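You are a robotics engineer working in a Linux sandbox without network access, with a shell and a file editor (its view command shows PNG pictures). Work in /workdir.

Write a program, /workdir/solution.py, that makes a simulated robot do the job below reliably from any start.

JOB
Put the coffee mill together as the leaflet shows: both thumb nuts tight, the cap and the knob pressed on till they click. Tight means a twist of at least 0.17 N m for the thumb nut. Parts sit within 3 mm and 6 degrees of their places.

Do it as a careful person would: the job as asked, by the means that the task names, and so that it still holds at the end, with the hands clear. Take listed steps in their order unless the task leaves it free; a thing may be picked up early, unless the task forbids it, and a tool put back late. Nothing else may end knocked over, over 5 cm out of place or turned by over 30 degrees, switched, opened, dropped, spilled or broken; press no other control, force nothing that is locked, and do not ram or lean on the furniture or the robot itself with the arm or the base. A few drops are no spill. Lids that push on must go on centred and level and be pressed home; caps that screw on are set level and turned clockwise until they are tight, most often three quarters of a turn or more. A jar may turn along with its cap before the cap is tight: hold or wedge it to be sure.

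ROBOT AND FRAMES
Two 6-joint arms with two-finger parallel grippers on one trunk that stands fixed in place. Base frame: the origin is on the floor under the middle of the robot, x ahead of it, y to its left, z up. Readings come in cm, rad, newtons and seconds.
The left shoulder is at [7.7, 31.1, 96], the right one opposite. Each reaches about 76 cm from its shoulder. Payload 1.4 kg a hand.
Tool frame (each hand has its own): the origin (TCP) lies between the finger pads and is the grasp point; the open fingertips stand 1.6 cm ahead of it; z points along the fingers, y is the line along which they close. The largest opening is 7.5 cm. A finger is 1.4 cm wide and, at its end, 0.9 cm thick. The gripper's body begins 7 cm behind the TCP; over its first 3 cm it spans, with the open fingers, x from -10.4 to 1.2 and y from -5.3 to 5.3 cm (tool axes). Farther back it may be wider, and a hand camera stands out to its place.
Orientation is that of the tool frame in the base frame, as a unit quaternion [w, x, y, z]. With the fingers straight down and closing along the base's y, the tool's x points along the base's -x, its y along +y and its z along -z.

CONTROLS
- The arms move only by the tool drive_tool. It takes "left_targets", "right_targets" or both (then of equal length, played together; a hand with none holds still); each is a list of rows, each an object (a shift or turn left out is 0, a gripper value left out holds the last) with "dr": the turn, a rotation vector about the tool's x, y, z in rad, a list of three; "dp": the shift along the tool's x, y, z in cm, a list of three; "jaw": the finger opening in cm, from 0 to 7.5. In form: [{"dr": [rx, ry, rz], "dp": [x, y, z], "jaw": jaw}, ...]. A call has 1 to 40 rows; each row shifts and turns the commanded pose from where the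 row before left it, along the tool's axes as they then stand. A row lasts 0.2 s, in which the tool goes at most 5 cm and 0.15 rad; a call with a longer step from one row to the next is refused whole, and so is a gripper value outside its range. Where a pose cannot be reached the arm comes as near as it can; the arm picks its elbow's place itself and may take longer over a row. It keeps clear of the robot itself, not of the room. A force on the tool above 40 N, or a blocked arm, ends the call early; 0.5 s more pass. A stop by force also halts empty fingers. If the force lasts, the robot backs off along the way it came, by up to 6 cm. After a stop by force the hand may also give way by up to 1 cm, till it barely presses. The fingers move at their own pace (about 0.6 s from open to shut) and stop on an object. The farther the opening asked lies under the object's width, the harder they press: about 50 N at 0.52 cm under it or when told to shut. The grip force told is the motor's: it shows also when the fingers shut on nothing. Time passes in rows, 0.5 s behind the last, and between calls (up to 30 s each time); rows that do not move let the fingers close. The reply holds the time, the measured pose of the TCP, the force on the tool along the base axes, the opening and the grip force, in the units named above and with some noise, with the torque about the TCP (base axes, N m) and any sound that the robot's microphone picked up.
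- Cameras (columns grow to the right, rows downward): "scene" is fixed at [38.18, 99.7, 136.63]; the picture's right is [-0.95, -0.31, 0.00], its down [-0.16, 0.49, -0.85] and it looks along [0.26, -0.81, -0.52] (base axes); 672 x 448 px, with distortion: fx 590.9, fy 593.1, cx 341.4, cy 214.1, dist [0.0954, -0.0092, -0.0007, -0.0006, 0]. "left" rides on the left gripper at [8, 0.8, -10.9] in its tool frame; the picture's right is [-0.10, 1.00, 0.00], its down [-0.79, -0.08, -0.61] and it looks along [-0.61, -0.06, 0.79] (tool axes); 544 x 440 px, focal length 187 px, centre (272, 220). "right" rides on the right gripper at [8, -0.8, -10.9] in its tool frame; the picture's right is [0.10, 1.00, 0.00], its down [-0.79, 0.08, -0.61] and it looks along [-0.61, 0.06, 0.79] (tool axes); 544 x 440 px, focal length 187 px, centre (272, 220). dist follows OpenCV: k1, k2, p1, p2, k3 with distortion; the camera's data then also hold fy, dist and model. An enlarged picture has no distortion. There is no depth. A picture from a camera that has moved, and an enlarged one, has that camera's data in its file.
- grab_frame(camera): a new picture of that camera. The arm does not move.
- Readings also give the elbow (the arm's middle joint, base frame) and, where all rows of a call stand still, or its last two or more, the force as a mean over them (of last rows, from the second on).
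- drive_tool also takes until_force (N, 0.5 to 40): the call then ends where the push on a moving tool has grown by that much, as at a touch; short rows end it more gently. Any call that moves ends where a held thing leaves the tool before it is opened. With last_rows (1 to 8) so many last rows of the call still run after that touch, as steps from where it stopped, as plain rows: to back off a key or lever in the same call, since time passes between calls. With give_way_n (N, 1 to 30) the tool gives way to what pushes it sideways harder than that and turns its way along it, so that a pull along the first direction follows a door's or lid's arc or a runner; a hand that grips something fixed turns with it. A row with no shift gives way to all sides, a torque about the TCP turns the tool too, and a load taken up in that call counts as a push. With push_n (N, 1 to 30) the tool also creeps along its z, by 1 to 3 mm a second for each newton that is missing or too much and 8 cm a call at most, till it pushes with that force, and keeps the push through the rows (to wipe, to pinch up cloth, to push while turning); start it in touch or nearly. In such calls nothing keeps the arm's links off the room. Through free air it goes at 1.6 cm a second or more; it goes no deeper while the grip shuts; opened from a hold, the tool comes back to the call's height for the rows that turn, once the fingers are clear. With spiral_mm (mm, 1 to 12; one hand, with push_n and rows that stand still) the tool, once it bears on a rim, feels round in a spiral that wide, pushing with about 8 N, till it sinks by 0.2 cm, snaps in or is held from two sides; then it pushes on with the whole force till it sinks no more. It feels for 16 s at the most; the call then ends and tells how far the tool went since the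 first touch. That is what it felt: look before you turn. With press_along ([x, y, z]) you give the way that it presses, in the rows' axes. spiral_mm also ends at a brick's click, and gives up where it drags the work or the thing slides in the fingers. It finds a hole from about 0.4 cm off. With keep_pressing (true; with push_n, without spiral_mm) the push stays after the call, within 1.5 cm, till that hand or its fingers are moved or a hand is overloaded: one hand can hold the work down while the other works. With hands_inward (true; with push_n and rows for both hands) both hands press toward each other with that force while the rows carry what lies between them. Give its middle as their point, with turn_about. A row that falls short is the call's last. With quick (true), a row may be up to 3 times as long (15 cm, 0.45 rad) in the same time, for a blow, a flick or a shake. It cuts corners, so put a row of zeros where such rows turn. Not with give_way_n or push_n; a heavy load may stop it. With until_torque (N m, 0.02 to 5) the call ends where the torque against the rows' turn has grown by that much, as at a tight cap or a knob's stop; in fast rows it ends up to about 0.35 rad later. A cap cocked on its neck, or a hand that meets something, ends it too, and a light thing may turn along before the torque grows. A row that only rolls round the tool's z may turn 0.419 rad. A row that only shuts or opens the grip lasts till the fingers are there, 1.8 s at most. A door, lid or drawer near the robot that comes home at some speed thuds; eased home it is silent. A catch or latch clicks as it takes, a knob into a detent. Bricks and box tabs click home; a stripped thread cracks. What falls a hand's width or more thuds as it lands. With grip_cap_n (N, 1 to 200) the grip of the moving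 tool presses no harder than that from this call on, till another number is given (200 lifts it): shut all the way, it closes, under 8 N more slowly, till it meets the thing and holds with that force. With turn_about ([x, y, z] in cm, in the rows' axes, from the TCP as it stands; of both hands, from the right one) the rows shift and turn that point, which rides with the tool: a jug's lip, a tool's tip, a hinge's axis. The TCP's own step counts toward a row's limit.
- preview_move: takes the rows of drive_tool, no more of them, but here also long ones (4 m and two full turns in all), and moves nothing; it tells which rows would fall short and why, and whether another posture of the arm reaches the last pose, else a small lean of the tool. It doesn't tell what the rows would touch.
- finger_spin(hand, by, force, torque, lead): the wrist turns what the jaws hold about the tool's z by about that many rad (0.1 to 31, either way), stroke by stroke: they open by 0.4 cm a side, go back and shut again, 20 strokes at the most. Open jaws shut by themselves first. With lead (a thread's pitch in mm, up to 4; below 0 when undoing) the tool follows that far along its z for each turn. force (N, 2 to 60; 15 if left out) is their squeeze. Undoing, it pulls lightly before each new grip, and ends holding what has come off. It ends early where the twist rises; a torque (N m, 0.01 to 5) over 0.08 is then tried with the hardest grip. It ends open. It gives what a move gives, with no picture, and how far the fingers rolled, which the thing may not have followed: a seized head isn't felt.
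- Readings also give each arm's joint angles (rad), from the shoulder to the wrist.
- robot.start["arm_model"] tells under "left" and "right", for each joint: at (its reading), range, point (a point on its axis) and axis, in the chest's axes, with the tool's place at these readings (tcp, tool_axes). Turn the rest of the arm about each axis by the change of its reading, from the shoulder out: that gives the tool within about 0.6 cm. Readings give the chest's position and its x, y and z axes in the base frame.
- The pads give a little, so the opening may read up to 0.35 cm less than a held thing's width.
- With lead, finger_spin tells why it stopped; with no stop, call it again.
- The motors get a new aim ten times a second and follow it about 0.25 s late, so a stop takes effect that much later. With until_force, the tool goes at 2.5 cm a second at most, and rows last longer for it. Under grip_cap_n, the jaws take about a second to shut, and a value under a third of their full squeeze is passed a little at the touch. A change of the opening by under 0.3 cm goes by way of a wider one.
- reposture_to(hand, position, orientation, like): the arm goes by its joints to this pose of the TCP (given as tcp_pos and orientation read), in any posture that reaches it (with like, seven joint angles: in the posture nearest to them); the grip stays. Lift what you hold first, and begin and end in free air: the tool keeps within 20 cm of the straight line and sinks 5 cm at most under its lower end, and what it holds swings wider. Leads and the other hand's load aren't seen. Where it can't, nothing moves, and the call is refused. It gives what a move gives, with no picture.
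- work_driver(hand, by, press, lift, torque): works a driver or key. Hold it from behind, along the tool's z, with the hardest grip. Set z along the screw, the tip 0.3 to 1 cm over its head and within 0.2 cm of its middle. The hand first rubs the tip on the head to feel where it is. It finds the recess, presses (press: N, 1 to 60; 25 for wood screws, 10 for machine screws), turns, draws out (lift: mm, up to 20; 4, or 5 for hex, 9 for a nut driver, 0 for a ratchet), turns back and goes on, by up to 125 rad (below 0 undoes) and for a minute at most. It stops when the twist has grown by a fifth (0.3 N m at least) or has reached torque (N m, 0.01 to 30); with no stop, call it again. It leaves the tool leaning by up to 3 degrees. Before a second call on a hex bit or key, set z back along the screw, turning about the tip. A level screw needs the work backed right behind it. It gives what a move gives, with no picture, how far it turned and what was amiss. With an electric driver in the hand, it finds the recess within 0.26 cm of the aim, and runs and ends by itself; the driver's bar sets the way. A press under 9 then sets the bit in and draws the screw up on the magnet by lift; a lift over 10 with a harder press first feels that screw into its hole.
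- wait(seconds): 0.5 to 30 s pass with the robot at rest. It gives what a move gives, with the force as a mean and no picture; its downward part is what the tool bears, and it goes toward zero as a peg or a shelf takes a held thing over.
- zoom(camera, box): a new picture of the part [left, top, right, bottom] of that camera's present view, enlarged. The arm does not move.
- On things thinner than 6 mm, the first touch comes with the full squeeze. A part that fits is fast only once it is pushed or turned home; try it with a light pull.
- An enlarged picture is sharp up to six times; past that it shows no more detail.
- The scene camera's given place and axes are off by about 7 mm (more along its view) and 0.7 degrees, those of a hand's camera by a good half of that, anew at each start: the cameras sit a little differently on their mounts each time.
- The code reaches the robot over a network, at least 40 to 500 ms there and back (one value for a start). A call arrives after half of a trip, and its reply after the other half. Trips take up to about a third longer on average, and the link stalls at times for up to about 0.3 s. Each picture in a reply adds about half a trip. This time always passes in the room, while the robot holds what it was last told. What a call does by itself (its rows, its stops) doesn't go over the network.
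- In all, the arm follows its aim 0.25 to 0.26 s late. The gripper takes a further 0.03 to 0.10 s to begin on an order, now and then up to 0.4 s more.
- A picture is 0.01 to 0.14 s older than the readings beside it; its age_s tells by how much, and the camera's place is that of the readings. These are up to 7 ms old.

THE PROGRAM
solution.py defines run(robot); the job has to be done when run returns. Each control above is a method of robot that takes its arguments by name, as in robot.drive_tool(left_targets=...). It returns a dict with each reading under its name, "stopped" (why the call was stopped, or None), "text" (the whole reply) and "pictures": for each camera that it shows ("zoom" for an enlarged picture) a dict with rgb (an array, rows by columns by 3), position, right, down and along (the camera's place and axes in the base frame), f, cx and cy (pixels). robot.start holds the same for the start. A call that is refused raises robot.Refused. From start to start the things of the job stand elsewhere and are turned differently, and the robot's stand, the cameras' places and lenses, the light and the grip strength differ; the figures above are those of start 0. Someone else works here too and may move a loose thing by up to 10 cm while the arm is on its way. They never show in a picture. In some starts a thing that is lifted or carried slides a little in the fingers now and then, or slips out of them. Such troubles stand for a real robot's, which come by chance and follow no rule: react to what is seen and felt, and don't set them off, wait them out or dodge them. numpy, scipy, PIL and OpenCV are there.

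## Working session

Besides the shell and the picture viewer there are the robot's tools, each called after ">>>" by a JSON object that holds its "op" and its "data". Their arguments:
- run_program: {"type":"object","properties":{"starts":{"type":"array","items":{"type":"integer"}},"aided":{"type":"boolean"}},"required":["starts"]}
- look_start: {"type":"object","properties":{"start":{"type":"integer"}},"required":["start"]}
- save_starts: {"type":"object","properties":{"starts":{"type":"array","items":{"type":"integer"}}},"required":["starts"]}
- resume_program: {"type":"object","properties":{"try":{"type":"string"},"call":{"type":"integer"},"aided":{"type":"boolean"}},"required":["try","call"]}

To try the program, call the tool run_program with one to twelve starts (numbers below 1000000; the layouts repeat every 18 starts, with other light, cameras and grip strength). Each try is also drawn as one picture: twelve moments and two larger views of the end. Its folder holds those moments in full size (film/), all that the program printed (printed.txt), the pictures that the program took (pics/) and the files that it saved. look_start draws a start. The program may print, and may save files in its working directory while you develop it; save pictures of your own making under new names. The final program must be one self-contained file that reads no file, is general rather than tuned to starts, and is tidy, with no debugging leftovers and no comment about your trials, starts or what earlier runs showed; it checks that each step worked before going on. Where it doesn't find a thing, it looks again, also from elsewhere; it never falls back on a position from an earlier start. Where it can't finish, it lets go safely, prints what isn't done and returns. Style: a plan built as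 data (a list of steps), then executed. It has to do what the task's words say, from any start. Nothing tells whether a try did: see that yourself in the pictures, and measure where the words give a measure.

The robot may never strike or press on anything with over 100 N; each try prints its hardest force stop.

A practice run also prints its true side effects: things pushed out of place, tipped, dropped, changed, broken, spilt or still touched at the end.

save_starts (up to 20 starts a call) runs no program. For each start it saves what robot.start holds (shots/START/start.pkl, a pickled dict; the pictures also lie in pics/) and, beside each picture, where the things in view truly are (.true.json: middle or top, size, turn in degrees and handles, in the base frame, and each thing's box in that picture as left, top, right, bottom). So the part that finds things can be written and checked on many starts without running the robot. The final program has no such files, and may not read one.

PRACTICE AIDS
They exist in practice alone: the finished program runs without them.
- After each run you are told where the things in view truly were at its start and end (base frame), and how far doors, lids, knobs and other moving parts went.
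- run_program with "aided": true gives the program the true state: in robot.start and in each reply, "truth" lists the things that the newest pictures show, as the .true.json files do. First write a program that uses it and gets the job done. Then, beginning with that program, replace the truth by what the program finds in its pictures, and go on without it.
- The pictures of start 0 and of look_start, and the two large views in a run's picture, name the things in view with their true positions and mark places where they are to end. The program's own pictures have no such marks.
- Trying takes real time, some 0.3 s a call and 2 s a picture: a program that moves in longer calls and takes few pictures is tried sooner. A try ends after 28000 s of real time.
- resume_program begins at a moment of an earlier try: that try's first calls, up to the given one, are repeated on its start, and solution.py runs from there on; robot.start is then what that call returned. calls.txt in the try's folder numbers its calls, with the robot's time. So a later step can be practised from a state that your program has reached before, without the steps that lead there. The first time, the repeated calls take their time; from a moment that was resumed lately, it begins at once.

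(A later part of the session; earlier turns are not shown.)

```bash
cd /workdir && W=190 ./lg.sh 032_start114 200 280 "play|creep|resync|route" | cut -c1-190 | head -120; cat lg.sh; cat src/c_parts.py
```

```text
[200 276s] learn left surprise [0.02 -0.02 -0.02] [0.06 0.09 -0.03] rest 0.007 {'cone burr': 0.78, 'mill': 0.73, 'spindle': 0.77}
[200 276s] learn right surprise [-0. 0.01 -0.01] [0. -0.02 -0.] rest 0.001 {'cone burr': 0.78, 'mill': 0.73, 'spindle': 0.77}
[200 276s] CHECK cone burr True 0.05 0.78 [0.02 -0.04 8.29 0.2 0.17 89.3]
[200 276s] STATE ring burr 200
[200 276s] === STEP fit ring burr
[200 276s] pick ring burr left score 1.50 tilt 40 heads [1.94 -24.23]
[202 284s] learn left surprise [-0.06 -0.03 0.05] [-0.06 -0.17 -0.24] rest 0.0 {'mill': 0.75, 'tray': 0.83}
[203 284s] examine ring burr 0.74 [44.9 28.74 74.56] 1.8 hue [-0.02 0.01]
[205 288s] settle 0.9 0 [-0.04 0.17 -0.08 0.15 -0.01 0.09]
[208 291s] inspect 0.76 inhand [-0.15 0.01 -0.31 -0.62 0.17 0.03]
[209 295s] TEXT ['stopped in row 10 (left hand): the held thing left the tool; the commanded pose is now the measured one'] stopped in row 10 (left hand): the held thing left the tool; the c
[209 295s] PRINT fit ring burr: the part slipped out of the left hand
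[215 301s] STATE ring burr 215
[215 301s] === STEP fit ring burr
[217 304s] learn left surprise [0.06 -0. 0.13] [-0.22 0.13 -0.13] rest 0.0 {'mill': 0.79, 'tray': 0.87}
[219 304s] examine ring burr 0.78 [45.8 27.32 74.65] 69.9 hue [-0.01 -0.]
[219 304s] find ring burr [45.8 27.32 74.65] cpu 17.9
[219 304s] pick ring burr left score 1.44 tilt 50 heads [-5.06 -9.29]
[221 329s] learn left surprise [-0.06 -0.06 -0.08] [0.05 -0.21 0.07] rest 0.0 {'mill': 0.78, 'tray': 0.84}
[222 329s] examine ring burr 0.76 [45.72 27.34 74.52] -19.7 hue [0.02 -0.03]
[224 332s] settle 0.6 0 [-0.08 -0.06 -0.08 0.16 0.05 -0.11]
[227 335s] inspect 0.77 inhand [0.02 0.01 -0.09 -0.59 -0.17 -15.27]
[228 340s] TEXT ['stopped in row 12 (left hand): the held thing left the tool; the commanded pose is now the measured one'] stopped in row 12 (left hand): the held thing left the tool; the c
[228 340s] PRINT fit ring burr: the part slipped out of the left hand
[234 347s] STATE ring burr 234
[234 347s] === STEP fit ring burr
[236 351s] learn left surprise [-0.04 -0.05 -0.07] [0.15 -0.05 -0.] rest 0.0 {'mill': 0.79, 'tray': 0.82}
[237 351s] find ring burr None cpu 15.7
[239 371s] learn right surprise [0.04 0.07 0.06] [0.38 0.3 0.19] rest 0.0 {'mill': 0.81, 'tray': 0.86}
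[240 371s] find ring burr None cpu 17.9
[242 392s] learn left surprise [0.01 0.02 0.1] [-0.08 -0.07 -0.] rest 0.0 {'mill': 0.78, 'tray': 0.87}
[243 392s] find ring burr None cpu 16.7
[246 413s] learn right surprise [0.02 0. -0.07] [-0.03 -0.05 -0.06] rest 0.0 {'mill': 0.73, 'tray': 0.85}
[247 413s] find ring burr None cpu 19.0
[249 435s] learn left surprise [0.01 0.09 0.09] [-0.11 0.05 0.04] rest 0.0 {'mill': 0.81, 'tray': 0.85}
[250 435s] find ring burr None cpu 17.0
[252 455s] learn right surprise [0.1 -0.01 -0.09] [0.12 -0. -0.03] rest 0.001 {'mill': 0.71, 'tray': 0.83}
[253 455s] find ring burr None cpu 19.5
[255 478s] learn left surprise [-0.08 0.03 0.05] [-0.2 -0.07 0.05] rest 0.0 {'mill': 0.76, 'tray': 0.85}
[257 478s] examine ring burr 0.49 [60.32 1.09 85.65] 63.4 hue [0.05 -0.12]
[258 478s] examine ring burr 0.48 [58.94 1.77 85.65] 62.4 hue [0.05 -0.13]
[258 478s] find ring burr None cpu 19.0
[260 502s] learn right surprise [-0.25 -0.27 0.13] [0. -0.15 0.05] rest 0.0 {'mill': 0.72, 'tray': 0.86}
[263 503s] find ring burr None cpu 19.0
[266 526s] learn left surprise [0.09 -0.08 -0.01] [0.14 -0.12 -0.2] rest 0.0 {'mill': 0.78, 'tray': 0.85}
[267 526s] find ring burr None cpu 16.2
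[269 546s] learn right surprise [0.12 0.04 0.07] [0.02 -0.05 0.08] rest 0.0 {'mill': 0.76, 'tray': 0.87}
[270 546s] find ring burr None cpu 18.9
[272 570s] learn left surprise [-0.01 0.02 0.06] [0.02 0.19 0.03] rest 0.0 {'mill': 0.77, 'tray': 0.87}
[274 570s] examine ring burr 0.49 [79.73 18.36 76.95] 170.5 hue [0.08 -0.15]
[275 570s] examine ring burr 0.48 [79.45 22.14 76.98] -104.6 hue [0.08 -0.15]
[275 570s] find ring burr None cpu 16.0
[277 590s] learn right surprise [0.18 0. -0.12] [-0.08 0.18 -0.07] rest 0.0 {'mill': 0.79, 'tray': 0.87}
[278 590s] find ring burr None cpu 12.9
[278 590s] PRINT fit ring burr: the ring burr is nowhere to be seen
[278 590s] STATE ring burr 278
[278 590s] === STEP fit ring burr
[280 607s] learn left surprise [-0.03 -0.01 0.04] [-0.06 -0.11 -0.02] rest 0.0 {'mill': 0.79, 'tray': 0.87}
#!/bin/bash
# lg.sh run from to
awk -v a=$2 -v b=$3 '{n=substr($1,2)+0; if($1~/^\[/) c=n; if(c>=a&&c<=b) print}' /workdir/runs/$1/log.txt | grep -v -E "${4:-zzzz}" | sed -E 's/ +/ /g; s/\[ /[/g; s/ \]/]/g' | cut -c1-${W:-210}


# ---------------------------------------------------------------- what the things look like

OPEN = 7.5
WIDE, SNUG = 2.4, 1.2   # by how much the fingers open round a part: where it stands free, and where room is short
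TABLE = 74.0
TRAY_FLOOR = 0.5
MILL_TOP = 9.45
POCKET_FLOOR = 7.9
STUD_X, STUD_TOP = 6.0, 11.22
SPINDLE_COLLAR, SPINDLE_SHOULDER, SPINDLE_LENGTH = 1.7, 12.85, 13.8
CRANK_PIN_X, CRANK_BAR, CRANK_PIN_TOP = 7.15, 0.95, 2.75


def pin(radius, low, high):
    return lathe((radius, low), (radius, high - 0.11), (radius - 0.11, high), n=16)


def front_line(half_x, low, high, y):
    return np.array([[half_x, y, low], [-half_x, y, low], [-half_x, y, high], [half_x, y, high]])


def round_shape(profile, hole=None, crease=40):
    return Shape([lathe(*profile, n=32)], [circle(hole, profile[-1][1], 32)] if hole else [], crease * DEG)


def mill_shape():
    levels = ((7.5, 5.5, 1.0), (7.5, 5.5, MILL_TOP), (2.26, 2.26, MILL_TOP), (2.26, 2.26, POCKET_FLOOR))
    studs = [placed(pin(0.25, MILL_TOP, STUD_TOP), (x, 0, 0)) for x in (STUD_X, -STUD_X)]
    return Shape([block(8.5, 6.5, 0, 1.0, 1.2, 0.13), loft([rectangle(*level) for level in levels])] + studs,
                 [front_line(3.01, 1.3, 5.1, -5.5), front_line(3.53, 6.49, 8.53, -5.52), circle(0.46, POCKET_FLOOR, 20)])


def drawer_shape():
    levels = ((2.87, 4.3, 0.02, 0.3), (2.87, 4.3, 3.55, 0.3), (2.51, 3.94, 3.55, 0.05), (2.51, 3.94, 0.4, 0.05))
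    knob = lathe((0.7, -2.67), (0.9, -2.47), (0.9, -1.75), (0.49, -1.46), (0.49, -0.76), n=20)
    return Shape([placed(loft([rectangle(*level) for level in levels]), (0, 4.3, 0)),
                  placed(block(3.49, 0.38, 0, 4.3, 0.15, 0.14), (0, -0.38, 0)),
                  placed(knob, (0, 0, 2.16), rot([-math.pi / 2, 0, 0]))])


def spindle_shape():
    shaft = loft([rectangle(0.4, 0.4, 2.12), rectangle(0.4, 0.4, SPINDLE_SHOULDER - 0.11), rectangle(0.3, 0.3, SPINDLE_SHOULDER)])
    return Shape([shaft, pin(0.3, SPINDLE_SHOULDER, SPINDLE_LENGTH), lathe((0.8, SPINDLE_COLLAR), (0.8, 2.12), n=24),
                  lathe((0.3, 0), (0.41, 0.11), (0.41, SPINDLE_COLLAR), n=16)])


def cone_shape():
    profile = ((1.365, 0), (1.365, 0.1), (0.89, 2.47), (0.89, 3.47), (0.78, 3.58))
    return Shape([lathe(*profile, n=32)], [rectangle(0.425, 0.425, 3.58)], 50 * DEG)


def ring_shape():
    return Shape([block(2.2, 2.2, 0, 1.52, 0.16, 0.15),
                  lathe((2.15, 1.52), (2.15, 2.82), (2.0, 2.97), (1.59, 2.97), (1.59, 0.01), n=32)])


def hopper_shape():
    cup = lathe((2.62, 0), (2.62, 1.65), (2.95, 3.3), (2.95, 5.49), (2.68, 5.49), (2.35, 0.5), n=32)
    return Shape([block(7.3, 1.1, 0, 0.34), cup], [circle(0.36, 0.34, 16) + [x, 0, 0] for x in (STUD_X, -STUD_X)])


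def crank_shape():
    hub = lathe((1.0, 0), (1.08, 0.08), (1.08, 1.22), (1.0, 1.3), n=24)
    return Shape([hub, placed(block(3.63, 0.635, 0.35, CRANK_BAR, 0.3), (4.33, 0, 0)),
                  placed(pin(0.345, CRANK_BAR, CRANK_PIN_TOP), (CRANK_PIN_X, 0, 0))], [rectangle(0.42, 0.42, 1.3)], 60 * DEG)


# Sections of a finger: z, near x, far x, inner y, outer y at the near and the far side. As it looks, and the room that it needs.
FINGER_LOOK = ((-6.6, 0.57, -7.9, 0.58, 2.68, 1.5), (-5.4, 0.57, -7.04, 0.58, 2.53, 1.5),
               (-1.06, 0.545, -3.01, 0.07, 0.74, 0.74), (1.6, 0.52, -0.65, 0.0, 0.285, 0.285))
FINGER_BULK = ((-5.7, 0.7, -10.0, 0.0, 2.6, 2.0), (1.0, 0.7, -2.0, 0.0, 1.1, 1.1), (1.6, 0.7, -0.7, 0.0, 0.9, 0.9))


def hand_shape(jaw, sections=FINGER_LOOK):
    """Both fingers in the tool frame, at an opening."""
    finger = np.array([[[near, inner, z], [near, outer, z], [far, far_outer, z], [far, inner, z]]
                       for z, near, far, inner, outer, far_outer in sections]) + [0, jaw / 2, 0]
    return Shape([loft(finger), loft((finger * [1, -1, 1])[:, ::-1])], crease=130 * DEG)


MILL = mill_shape()
TRAY = Shape([block(12.97, 16.02, 0, 0.93, 1.36, 0.11)])
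TRAY_WALLS = Shape([block(13, 16, 0, TRAY_FLOOR)] + [placed(block(0.4, 16, 0, 0.93), (x, 0, 0)) for x in (12.6, -12.6)]
                   + [placed(block(13, 0.4, 0, 0.93), (0, y, 0)) for y in (15.6, -15.6)])
STANDS = {"spindle": Shape([lathe((0.9, 0), (0.9, SPINDLE_COLLAR), n=24)]),
          "coil spring": Shape([lathe((0.5, 0), (0.5, 0.9), n=16)]),
          "crank": Shape([placed(block(0.5, 1.6, -1.0, high), (x, 0, 0)) for x, high in ((0, 0), (6.5, 0.35))])}
PALM = Shape([placed(block(4.9, 7.0, -10.0, -5.7), (-3.6, 0, 0)), placed(block(3.2, 3.2, -26.0, -10.0), (-4.4, 0, 0))])
HAND_BULK = Shape([placed(block(5.8, 5.4, -10.0, -6.3), (-4.6, 0, 0)), placed(block(3.6, 3.6, -27.0, -10.0), (-4.4, 0, 0)),
                   placed(block(4.2, 2.2, -14.0, -9.7), (5.4, 0, 0))])
ROBOT_BODY = Shape([block(17.0, 60, 0, 86)] + [placed(lathe((8, 86), (8, 99), n=16), (6, y, 0)) for y in (30, -30)])
FINGER_CORNER = np.array([0.4, 0.0, 1.6])       # the lowest point of a finger that leans forward
FINGER_NOSE = np.array([-0.65, 0.0, 1.6])       # and its foremost one
FINGER_PAD = np.array([0.05, 0.0, 1.3])         # where it holds a part that has toppled


@dataclass(eq=False)
class Kind:
    """A sort of part. Its frame has the origin at its foot, on the axis along which it is fitted."""

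    name: str
    shape: Shape
    period: int         # degrees of turn after which it looks the same; 0 if round
    colour: tuple       # log of red over green and of blue over green, in white light
    grip: tuple         # where the fingers' lowest corners go
    width: float        # between the pads
    weight: float       # N
    headings: tuple = (0,)      # degrees, from which the hand may take it
    tilts: tuple = (20, 25, 30, 35, 40, 45, 50)
    leans: tuple = ()   # degrees, by which its axis may lean when it has toppled
    count: int = 1

    def skin(self):
        return self.shape.skin(0.45)

    def holds(self, toppled):
        """The tool poses, in the part's frame, that grip it: from the side and above or, if it has toppled, from all round."""
        if not toppled:
            return [finger_pose(FINGER_CORNER, self.grip - rot(UP * heading * DEG) @ [0.15, 0, 0], heading * DEG, tilt * DEG)
                    for heading in self.headings for tilt in self.tilts]
        by_the_ends = [pose(self.shape.middle, rot(UP * angle * DEG) @ rot([math.pi / 2, 0, 0])) @ pose(-FINGER_PAD) for angle in (0, 5, 10)]
        return [finger_pose(FINGER_PAD, self.grip + 0.5 * UP, 0, tilt * DEG) for tilt in range(-180, 180, 5)] + by_the_ends * (not self.period)

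    def width_in(self, hold):
        return self.shape.high[2] if abs(hold[2, 1]) > 0.5 else self.width

    def twins(self, T):
        """The poses that look the same as T."""
        return [T @ pose(turn=angle * DEG) for angle in range(0, 360, self.period or 15)]

    def swung(self, T):
        """T and, for the crank, whose far end moves much with a small turn, the poses turned a little from it."""
        return [T @ pose(turn=angle * DEG) for angle in ((0, 4, -4, 9, -9) if self.name == "crank" else (0,))]

    def colour_gap(self, hue):
        """The distance of a hue from the kind's, which may look paler or deeper by the light."""
        colour = np.array(self.colour, float)
        depth = np.clip(hue @ colour / (colour @ colour + 1e-9), 0.65, 1.6)
        return np.linalg.norm(hue - np.multiply.outer(depth, colour), axis=-1)


KINDS = {kind.name: kind for kind in (
    Kind("grounds cup", drawer_shape(), 360, (0.35, -0.72), (0, 2.55, 2.65), 5.74, 0.7, (90,), (45,)),
    Kind("hopper", hopper_shape(), 180, (0.6, -0.6), (0, 0, 3.3), 5.9, 2.0, range(0, 180, 15), range(25, 61, 5)),
    Kind("crank", crank_shape(), 360, (0.06, -0.12), (0, 0, 0.35), 2.15, 0.7, (-22, -11, 0, 11, 22, 169, 180, 191)),
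    Kind("spindle", spindle_shape(), 90, (0.05, -0.1), (0, 0, 6.5), 0.8, 0.65, leans=(92,)),
    Kind("ring burr", ring_shape(), 90, (0, -0.04), (0, 0, 2.0), 4.3, 1.9, range(0, 90, 15), leans=(90, 180)),
    Kind("hopper cover", round_shape(((2.6, 0), (2.6, 0.58), (3.0, 0.58), (3.0, 0.88), (1.2, 1.0), (1.2, 2.08)), 0.6),
         0, (0.07, -0.12), (0, 0, 1.35), 2.4, 0.5),
    Kind("cone burr", cone_shape(), 90, (0.1, -0.2), (0, 0, 2.45), 1.78, 0.55, range(0, 90, 15), leans=(98, 180)),
    Kind("setting ring", round_shape(((1.7, 0), (1.7, 1.05), (1.55, 1.2)), 0.6, 50), 0, (-0.53, -0.92), (0, 0, 0.4), 3.4, 0.2),
    Kind("crank knob", round_shape(((1.0, 0), (1.0, 0.8), (1.4, 1.6), (1.4, 2.8), (1.155, 3.3), (0.6, 3.55)), crease=70),
         0, (1.0, -0.15), (0, 0, 1.45), 2.8, 0.15, leans=(90,)),
    Kind("thumb nut", round_shape(((0.85, 0), (0.85, 0.56), (1.175, 0.56), (1.175, 1.59)), 0.32),
         0, (0.23, -0.8), (0, 0, 0.6), 2.35, 0.35, leans=(60, 90, 180), count=2),
    Kind("coil spring", round_shape(((0.72, 0), (0.82, 0.1), (0.82, 2.2), (0.74, 2.3)), 0.65, 60),
         0, (0.07, -0.1), (0, 0, 0.6), 1.65, 0.0, leans=(90,)),
    Kind("spindle cap", round_shape(((0.9, 0), (0.9, 1.19), (0.7, 1.56))),
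         0, (0.17, -0.8), (0, 0, 0.42), 1.8, 0.2, leans=(90, 118, 180)),
)}
```

View /workdir/runs/032_start122/film.png

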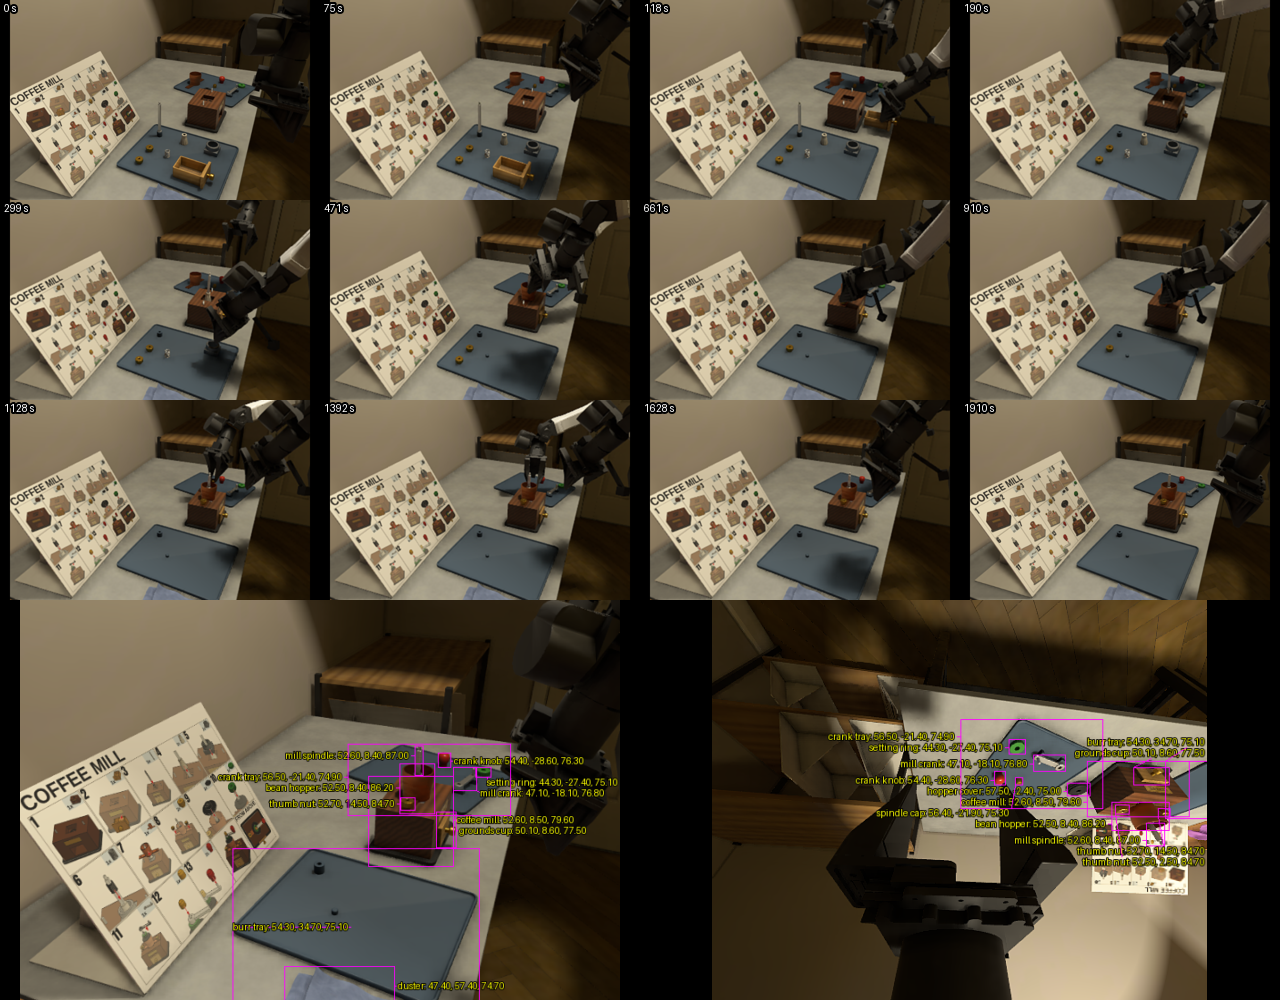

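View /workdir/runs/032_start117/film.png

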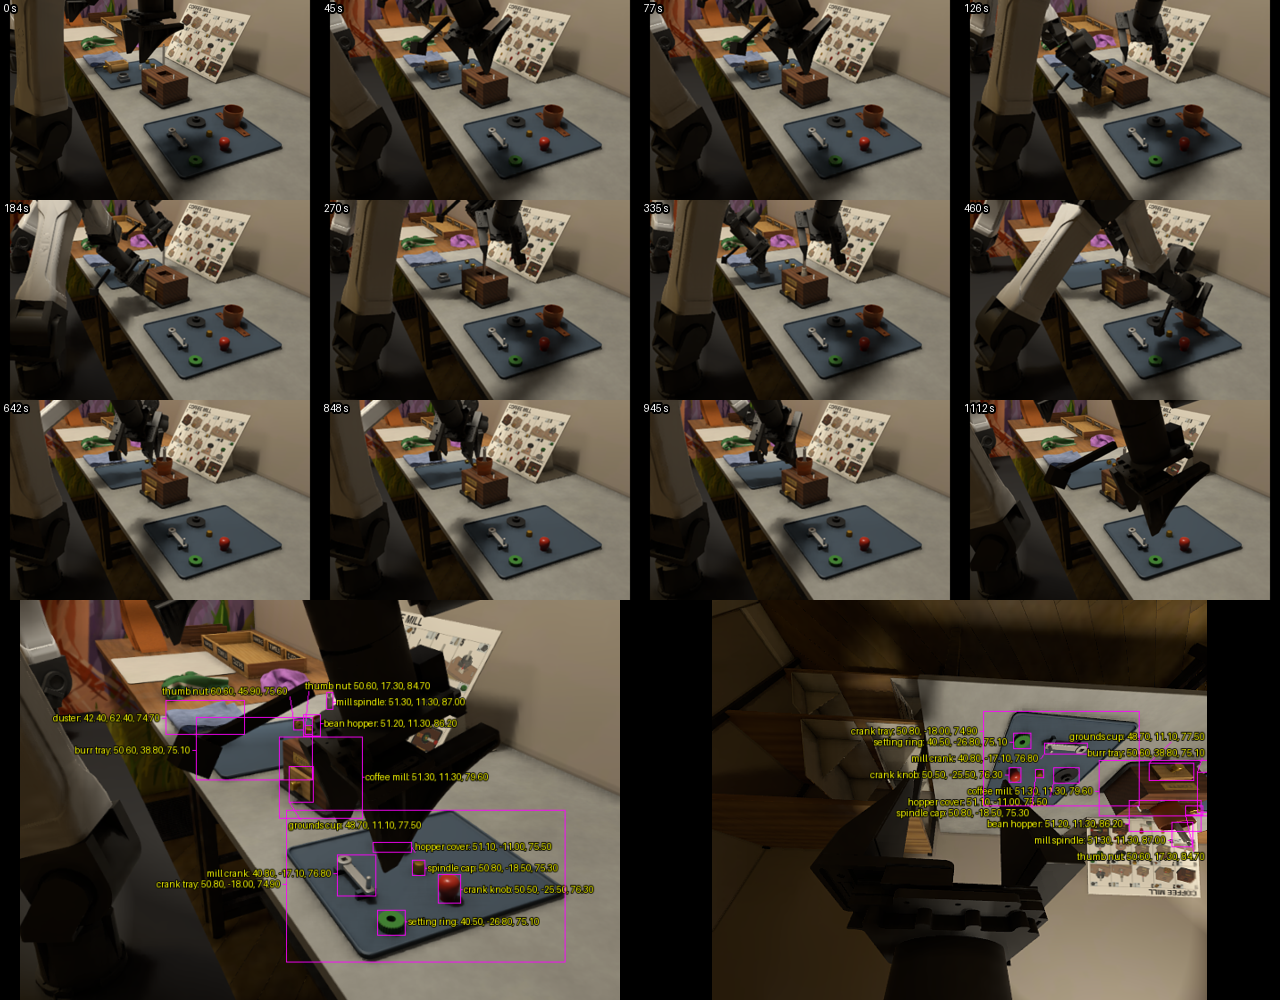

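```bash
cd /workdir && ls runs/032_start114/pics | tail -150 | head -60 | tr '\n' ' '; echo; W=170 ./lg.sh 032_start122 853 910 "play|creep|resync|route|learn"; echo; W=170 ./lg.sh 032_start117 532 580 "creep|resync|route"; cat ld.py mont.py
```

```text
338_zoom.json 338_zoom.png 341_right.json 341_right.png 342_zoom.json 342_zoom.png 344_left.json 344_left.png 345_zoom.json 345_zoom.png 346_zoom.json 346_zoom.png 347_zoom.json 347_zoom.png 350_right.json 350_right.png 351_zoom.json 351_zoom.png 353_left.json 353_left.png 354_zoom.json 354_zoom.png 358_right.json 358_right.png 359_zoom.json 359_zoom.png 361_left.json 361_left.png 362_zoom.json 362_zoom.png 363_zoom.json 363_zoom.png 364_zoom.json 364_zoom.png 367_right.json 367_right.png 368_zoom.json 368_zoom.png 369_zoom.json 369_zoom.png 372_left.json 372_left.png 373_zoom.json 373_zoom.png 375_right.json 375_right.png 376_zoom.json 376_zoom.png 379_left.json 379_left.png 380_zoom.json 380_zoom.png 382_right.json 382_right.png 383_zoom.json 383_zoom.png 386_left.json 386_left.png 387_zoom.json 387_zoom.png 
[853 1588s] CHECK thumb nut True 0.05 0.65 [5.98 -0.01 9.9 1.3 0.45 0.09]
[853 1588s] STATE hopper cover 853
[853 1588s] === STEP fit hopper cover
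[853 1588s] pick hopper cover right score 2.05 tilt 45 heads [0. 39.48]
[856 1596s] examine hopper cover 0.67 [58.71 -14.93 74.55] 0.0 hue [0.08 -0.18]
[859 1601s] settle 1.0 1 [-0.13 0.14 0. -0.15 -0.12 0.2]
[862 1605s] inspect 0.66 inhand [0.17 0.01 -0.07 -0.26 -0.43 0.17]
[863 1610s] TEXT ['heard: thud', 'stopped in row 12 (right hand): the held thing left the tool; the commanded pose is now the measured one'] stopped in row 12 (right hand
[863 1610s] PRINT fit hopper cover: the part slipped out of the right hand
[869 1617s] STATE hopper cover 869
[869 1617s] === STEP fit hopper cover
[872 1620s] find hopper cover None cpu 0.5
[875 1624s] find hopper cover None cpu 0.7
[878 1628s] find hopper cover None cpu 0.5
[881 1632s] find hopper cover None cpu 0.6
[884 1636s] find hopper cover None cpu 0.5
[887 1639s] find hopper cover None cpu 0.7
[891 1645s] find hopper cover None cpu 0.7
[895 1650s] examine hopper cover 0.41 [58.94 -2.26 74.02] -0.0 hue [0.05 -0.13]
[895 1650s] find hopper cover None cpu 0.7
[898 1655s] find hopper cover None cpu 0.5
[902 1661s] find hopper cover None cpu 0.5
[905 1666s] find hopper cover None cpu 0.5
[908 1671s] find hopper cover None cpu 0.4
[908 1671s] PRINT fit hopper cover: the hopper cover is nowhere to be seen
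[908 1671s] STATE hopper cover 908
[908 1671s] === STEP fit hopper cover

[532 966s] learn left surprise [0.03 -0.07 0.04] [0.23 0.18 -0.04] rest 0.007 {'thumb nut': 0.68, 'mill': 0.74}
[532 966s] learn right surprise [-0.05 0.01 0.02] [0.02 0.04 0.04] rest 0.002 {'thumb nut': 0.68, 'mill': 0.74}
[532 966s] CHECK thumb nut True 0.07 0.68 [-5.96 -0. 9.92 -0.31 -1.37 -0.03]
[532 966s] STATE thumb nut 532
[532 966s] === STEP fit thumb nut
[532 966s] pick thumb nut left score 1.48 tilt 25 heads [15. -45.]
[534 983s] play left 13 at [56.35 47.73 82.38] lag [-0.04 1.57 -1.95 1.5 0.69 0.51] sag [-0.01 -0.08 -0.01 -0.04 -0.03 -0.03] F [-2.7 -1.2 -1.7] jaw 7.5
[535 983s] learn left surprise [0.11 -0.18 -0.12] [-0.01 -0.12 -0.01] rest 0.0 {'tray': 0.87}
[536 983s] examine thumb nut 0.73 [58.76 48.29 74.54] 15.0 hue [0.13 -0.73]
[537 986s] play left 3 at [57.82 48.24 78.95] lag [0.3 1.51 -1.58 0.58 0.38 0.31] sag [-0. -0.05 -0.04 -0.02 -0.01 -0.02] F [-1.8 -1.4 0.3] jaw 4.74
[538 988s] play left 4 at [58.25 48.37 77.03] lag [0.28 1.08 -0.9 0.61 0.13 0.25] sag [0. -0.03 -0.07 0.01 -0.01 -0.02] F [-2.8 -1.1 0.2] jaw 4.74
[539 989s] play left 1 at [58.44 48.18 76.96] lag [0.23 0.59 1.07 -0.72 0.03 0.13] sag [0.01 -0.01 -0.09 0.02 -0.01 -0.02] F [2.6 1.6 0.4] jaw 4.74
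[540 990s] play left 1 at [58.07 48.09 76.45] lag [0.25 0.59 0.36 0.03 0.12 0.14] sag [0.01 -0.01 -0.09 0.02 -0.01 -0.02] F [2.7 1.4 2.4] jaw 4.74
[541 991s] play left 1 at [58.22 48.07 76.6] lag [0.14 0.56 -0.71 -0.11 0.13 0.13] sag [0.01 -0.01 -0.09 0.02 -0.01 -0.02] F [-0.9 -0.1 0.6] jaw 4.74
[542 992s] play left 1 at [58.41 48.21 76.83] lag [0.15 0.56 -0.55 -0.09 0.28 0.14] sag [0.01 -0.01 -0.09 0.02 -0.01 -0.02] F [-1.1 -1.1 -0.8] jaw 4.74
[542 992s] settle 0.6 4 [-0.11 -0.05 -0.08 -0.46 0.33 -0.22]
[543 994s] play left 0 at [58.51 48.24 76.9] lag [0.15 0.51 -0.33 -0.08 0.34 0.14] sag [0.01 -0.01 -0.09 0.02 -0.01 -0.02] F [-2.4 -1. 0.7] jaw 2.18
[544 996s] PRINT fit thumb nut: the part slipped out of the left hand
[545 998s] TEXT ['stopped in row 1 (left hand): the held thing left the tool; the commanded pose is now the measured one'] stopped in row 1 (left hand): the held thing le
[545 998s] STATE thumb nut 545
[545 998s] === STEP fit thumb nut
[545 998s] PRINT fit thumb nut: no hand can take the thumb nut to its place
[546 1004s] play left 0 at [58.64 48.47 79.83] lag [-0.03 0.03 0.08 -0.01 -0.02 0.02] sag [0.01 -0.01 -0.09 0.02 -0.01 -0.02] F [-1.2 0. 0.1] jaw 3.51
[547 1006s] play left 3 at [57.6 48.13 81.06] lag [-0.02 -0.46 -0.12 0.15 -0.02 -0.03] sag [0.01 -0.01 -0.09 0.02 -0.01 -0.02] F [3.2 0.7 -0.1] jaw 3.51
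[549 1008s] play left 2 at [56.54 47.85 84.23] lag [-0.11 -0.86 0.59 0.52 -0.19 -0.11] sag [0.01 -0.01 -0.09 0.02 -0.01 -0.02] F [2.5 1.5 -0.3] jaw 3.51
[550 1010s] play left 0 at [56.24 47.69 84.06] lag [-0.17 -0.59 -0.2 0.47 -0.3 -0.12] sag [0.02 -0.01 -0.09 0.02 0. -0.02] F [1.2 0.4 -0.3] jaw 7.5
[550 1010s] STATE thumb nut 550
[550 1010s] === STEP fit thumb nut
[551 1014s] play left 13 at [38.03 29.51 99.2] lag [0.21 -0.68 0.51 0.46 0.46 0.39] sag [0.02 -0.01 -0.09 0.02 0. -0.02] F [1.4 0.3 -0.3] jaw 7.5
[552 1014s] learn left surprise [0.02 0.19 0.08] [0.02 -0.05 -0.16] rest 0.0 {'mill': 0.78, 'tray': 0.87}
[554 1014s] examine thumb nut 0.67 [58.8 47.49 75.65] -75.9 hue [0.12 -0.6]
[554 1014s] find thumb nut [58.8 47.49 75.65] cpu 8.0
[554 1014s] PRINT fit thumb nut: no hand can stand the thumb nut up
[554 1014s] STATE thumb nut 554
[554 1014s] === STEP fit thumb nut
[555 1031s] play left 8 at [34.8 41.44 99.03] lag [-0.27 0.65 -0.76 0.65 -0.43 -0.39] sag [0.02 0. -0.1 0.01 0.01 -0.01] F [-0.7 -1.6 -0.7] jaw 7.5
[556 1031s] learn left surprise [-0.06 -0.06 0.01] [-0.08 0.02 0.02] rest 0.0 {'mill': 0.76, 'tray': 0.86}
[558 1031s] examine thumb nut 0.5 [58.29 47.45 75.65] -76.8 hue [0.07 -0.36]
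[558 1031s] find thumb nut None cpu 8.8
[559 1045s] play right 9 at [36.73 -14.23 99.33] lag [-0.39 0.55 -0.54 0.51 0.34 0.48] sag [-0.03 -0.05 -0.02 -0.08 -0.02 -0.01] F [-1.8 0.4 -0.4] jaw 7.47
[560 1045s] learn right surprise [0.01 -0.11 0.09] [0.14 -0.13 0.16] rest 0.0 {'mill': 0.8, 'tray': 0.86}
[561 1045s] find thumb nut None cpu 10.2
[562 1059s] play left 4 at [35.1 35.16 99.38] lag [0.22 -0.32 0.53 -0.37 0.3 0.1] sag [0.01 -0.01 -0.11 0.02 0.01 -0.02] F [1.4 0.3 -0.1] jaw 7.5
[563 1059s] learn left surprise [-0.03 0.13 0.08] [-0.08 -0.1 -0.08] rest 0.0 {'mill': 0.8, 'tray': 0.86}
[565 1059s] examine thumb nut 0.54 [58.23 47.27 75.66] -75.0 hue [0.07 -0.34]
[566 1059s] examine thumb nut 0.6 [58.25 47.25 75.65] -75.5 hue [0.08 -0.33]
[566 1059s] find thumb nut [58.25 47.25 75.65] cpu 10.8
[566 1059s] PRINT fit thumb nut: no hand can stand the thumb nut up
[566 1059s] STATE thumb nut 566
[566 1059s] === STEP fit thumb nut
[567 1059s] learn left surprise [-0.01 0.03 -0.] [-0.02 -0.02 -0.] rest 0.002 {'mill': 0.81, 'tray': 0.86}
[569 1059s] examine thumb nut 0.56 [58.28 47.33 75.65] -75.6 hue [0.08 -0.32]
[569 1059s] find thumb nut [58.28 47.33 75.65] cpu 7.5
[569 1059s] PRINT fit thumb nut: no hand can stand the thumb nut up
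[569 1059s] STATE thumb nut 569
[569 1059s] === STEP fit thumb nut
[571 1090s] play left 4 at [38.15 29.42 99.08] lag [0.17 0.73 -0.78 0.63 0.35 0.44] sag [0.01 0.02 -0.12 0.03 0. -0.03] F [-2. 1. -1.1] jaw 7.5
[572 1090s] learn left surprise [0.04 0.08 0.06] [0.05 -0.02 -0.07] rest 0.0 {'mill': 0.79, 'tray': 0.87}
[574 1090s] examine thumb nut 0.38 [59.69 47. 75.24] -149.0 hue [0.05 -0.31]
[575 1090s] examine thumb nut 0.37 [59.75 46.1 75.25] 167.2 hue [0.09 -0.5]
[576 1090s] examine thumb nut 0.47 [58.42 47.24 75.65] -75.9 hue [0.11 -0.53]
[577 1090s] examine thumb nut 0.67 [58.83 47.46 75.65] -76.2 hue [0.14 -0.66]
[577 1090s] find thumb nut [58.83 47.46 75.65] cpu 9.2
[577 1090s] PRINT fit thumb nut: no hand can stand the thumb nut up
[578 1108s] play left 7 at [30.06 41.91 100.08] lag [-0.13 0.48 -0.07 0.02 -0.15 -0.4] sag [0.01 0.01 -0.13 0.04 0. -0.03] F [1.3 -0.4 -1.2] jaw 7.5
[579 1112s] play right 13 at [29.91 -41.83 99.77] lag [-0.24 0.84 -1.01 0.66 -0.33 -0.41] sag [-0.04 -0.07 -0.02 -0.09 -0.02 0.] F [-0.7 0.8 -1.4] jaw 7.47
[579 1112s] PRINT Not done: fit thumb nut, tighten thumb nut, fit hopper cover, fit setting ring, fit crank, press_on spindle cap, press_on crank knob
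[579 1112s] cpu 235.594564108
# exec(open('/workdir/ld.py').read()); b=load('027_start78',856)
import glob,sys,os
os.makedirs('/tmp/w',exist_ok=True); os.chdir('/tmp/w')
_src=''.join(open(f).read() for f in sorted(glob.glob('/workdir/src/*.py')))+'\nDEV_ARGS=[]\n'+open('/workdir/devhook.py').read()
exec(compile(_src,'solution_src','exec'))
def load(run,n): return load_state(f'/workdir/runs/{run}/st/{n}.pkl')
def locals_of():
    tb=sys.exc_info()[2]
    while tb.tb_next: tb=tb.tb_next
    return tb.tb_frame.f_locals
import sys, cv2, numpy as np
def mont(files, out, cols=2, scale=1.0, labels=None):
    ims=[cv2.imread(f) if isinstance(f,str) else f for f in files]
    h=max(i.shape[0] for i in ims); w=max(i.shape[1] for i in ims)
    rows=(len(ims)+cols-1)//cols
    M=np.zeros((rows*h,cols*w,3),np.uint8)
    for k,i in enumerate(ims):
        r,c=divmod(k,cols); M[r*h:r*h+i.shape[0],c*w:c*w+i.shape[1]]=i
        lab = labels[k] if labels else (files[k].split('/')[-1][:-4] if isinstance(files[k],str) else '')
        cv2.putText(M,lab,(c*w+4,r*h+16),0,0.55,(0,255,255),1,cv2.LINE_AA)
    if scale!=1: M=cv2.resize(M,None,fx=scale,fy=scale,interpolation=cv2.INTER_AREA if scale<1 else cv2.INTER_CUBIC)
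    cv2.imwrite(out,M)
if __name__=='__main__':
    mont(sys.argv[4:],sys.argv[1],int(sys.argv[2]),float(sys.argv[3]))
```

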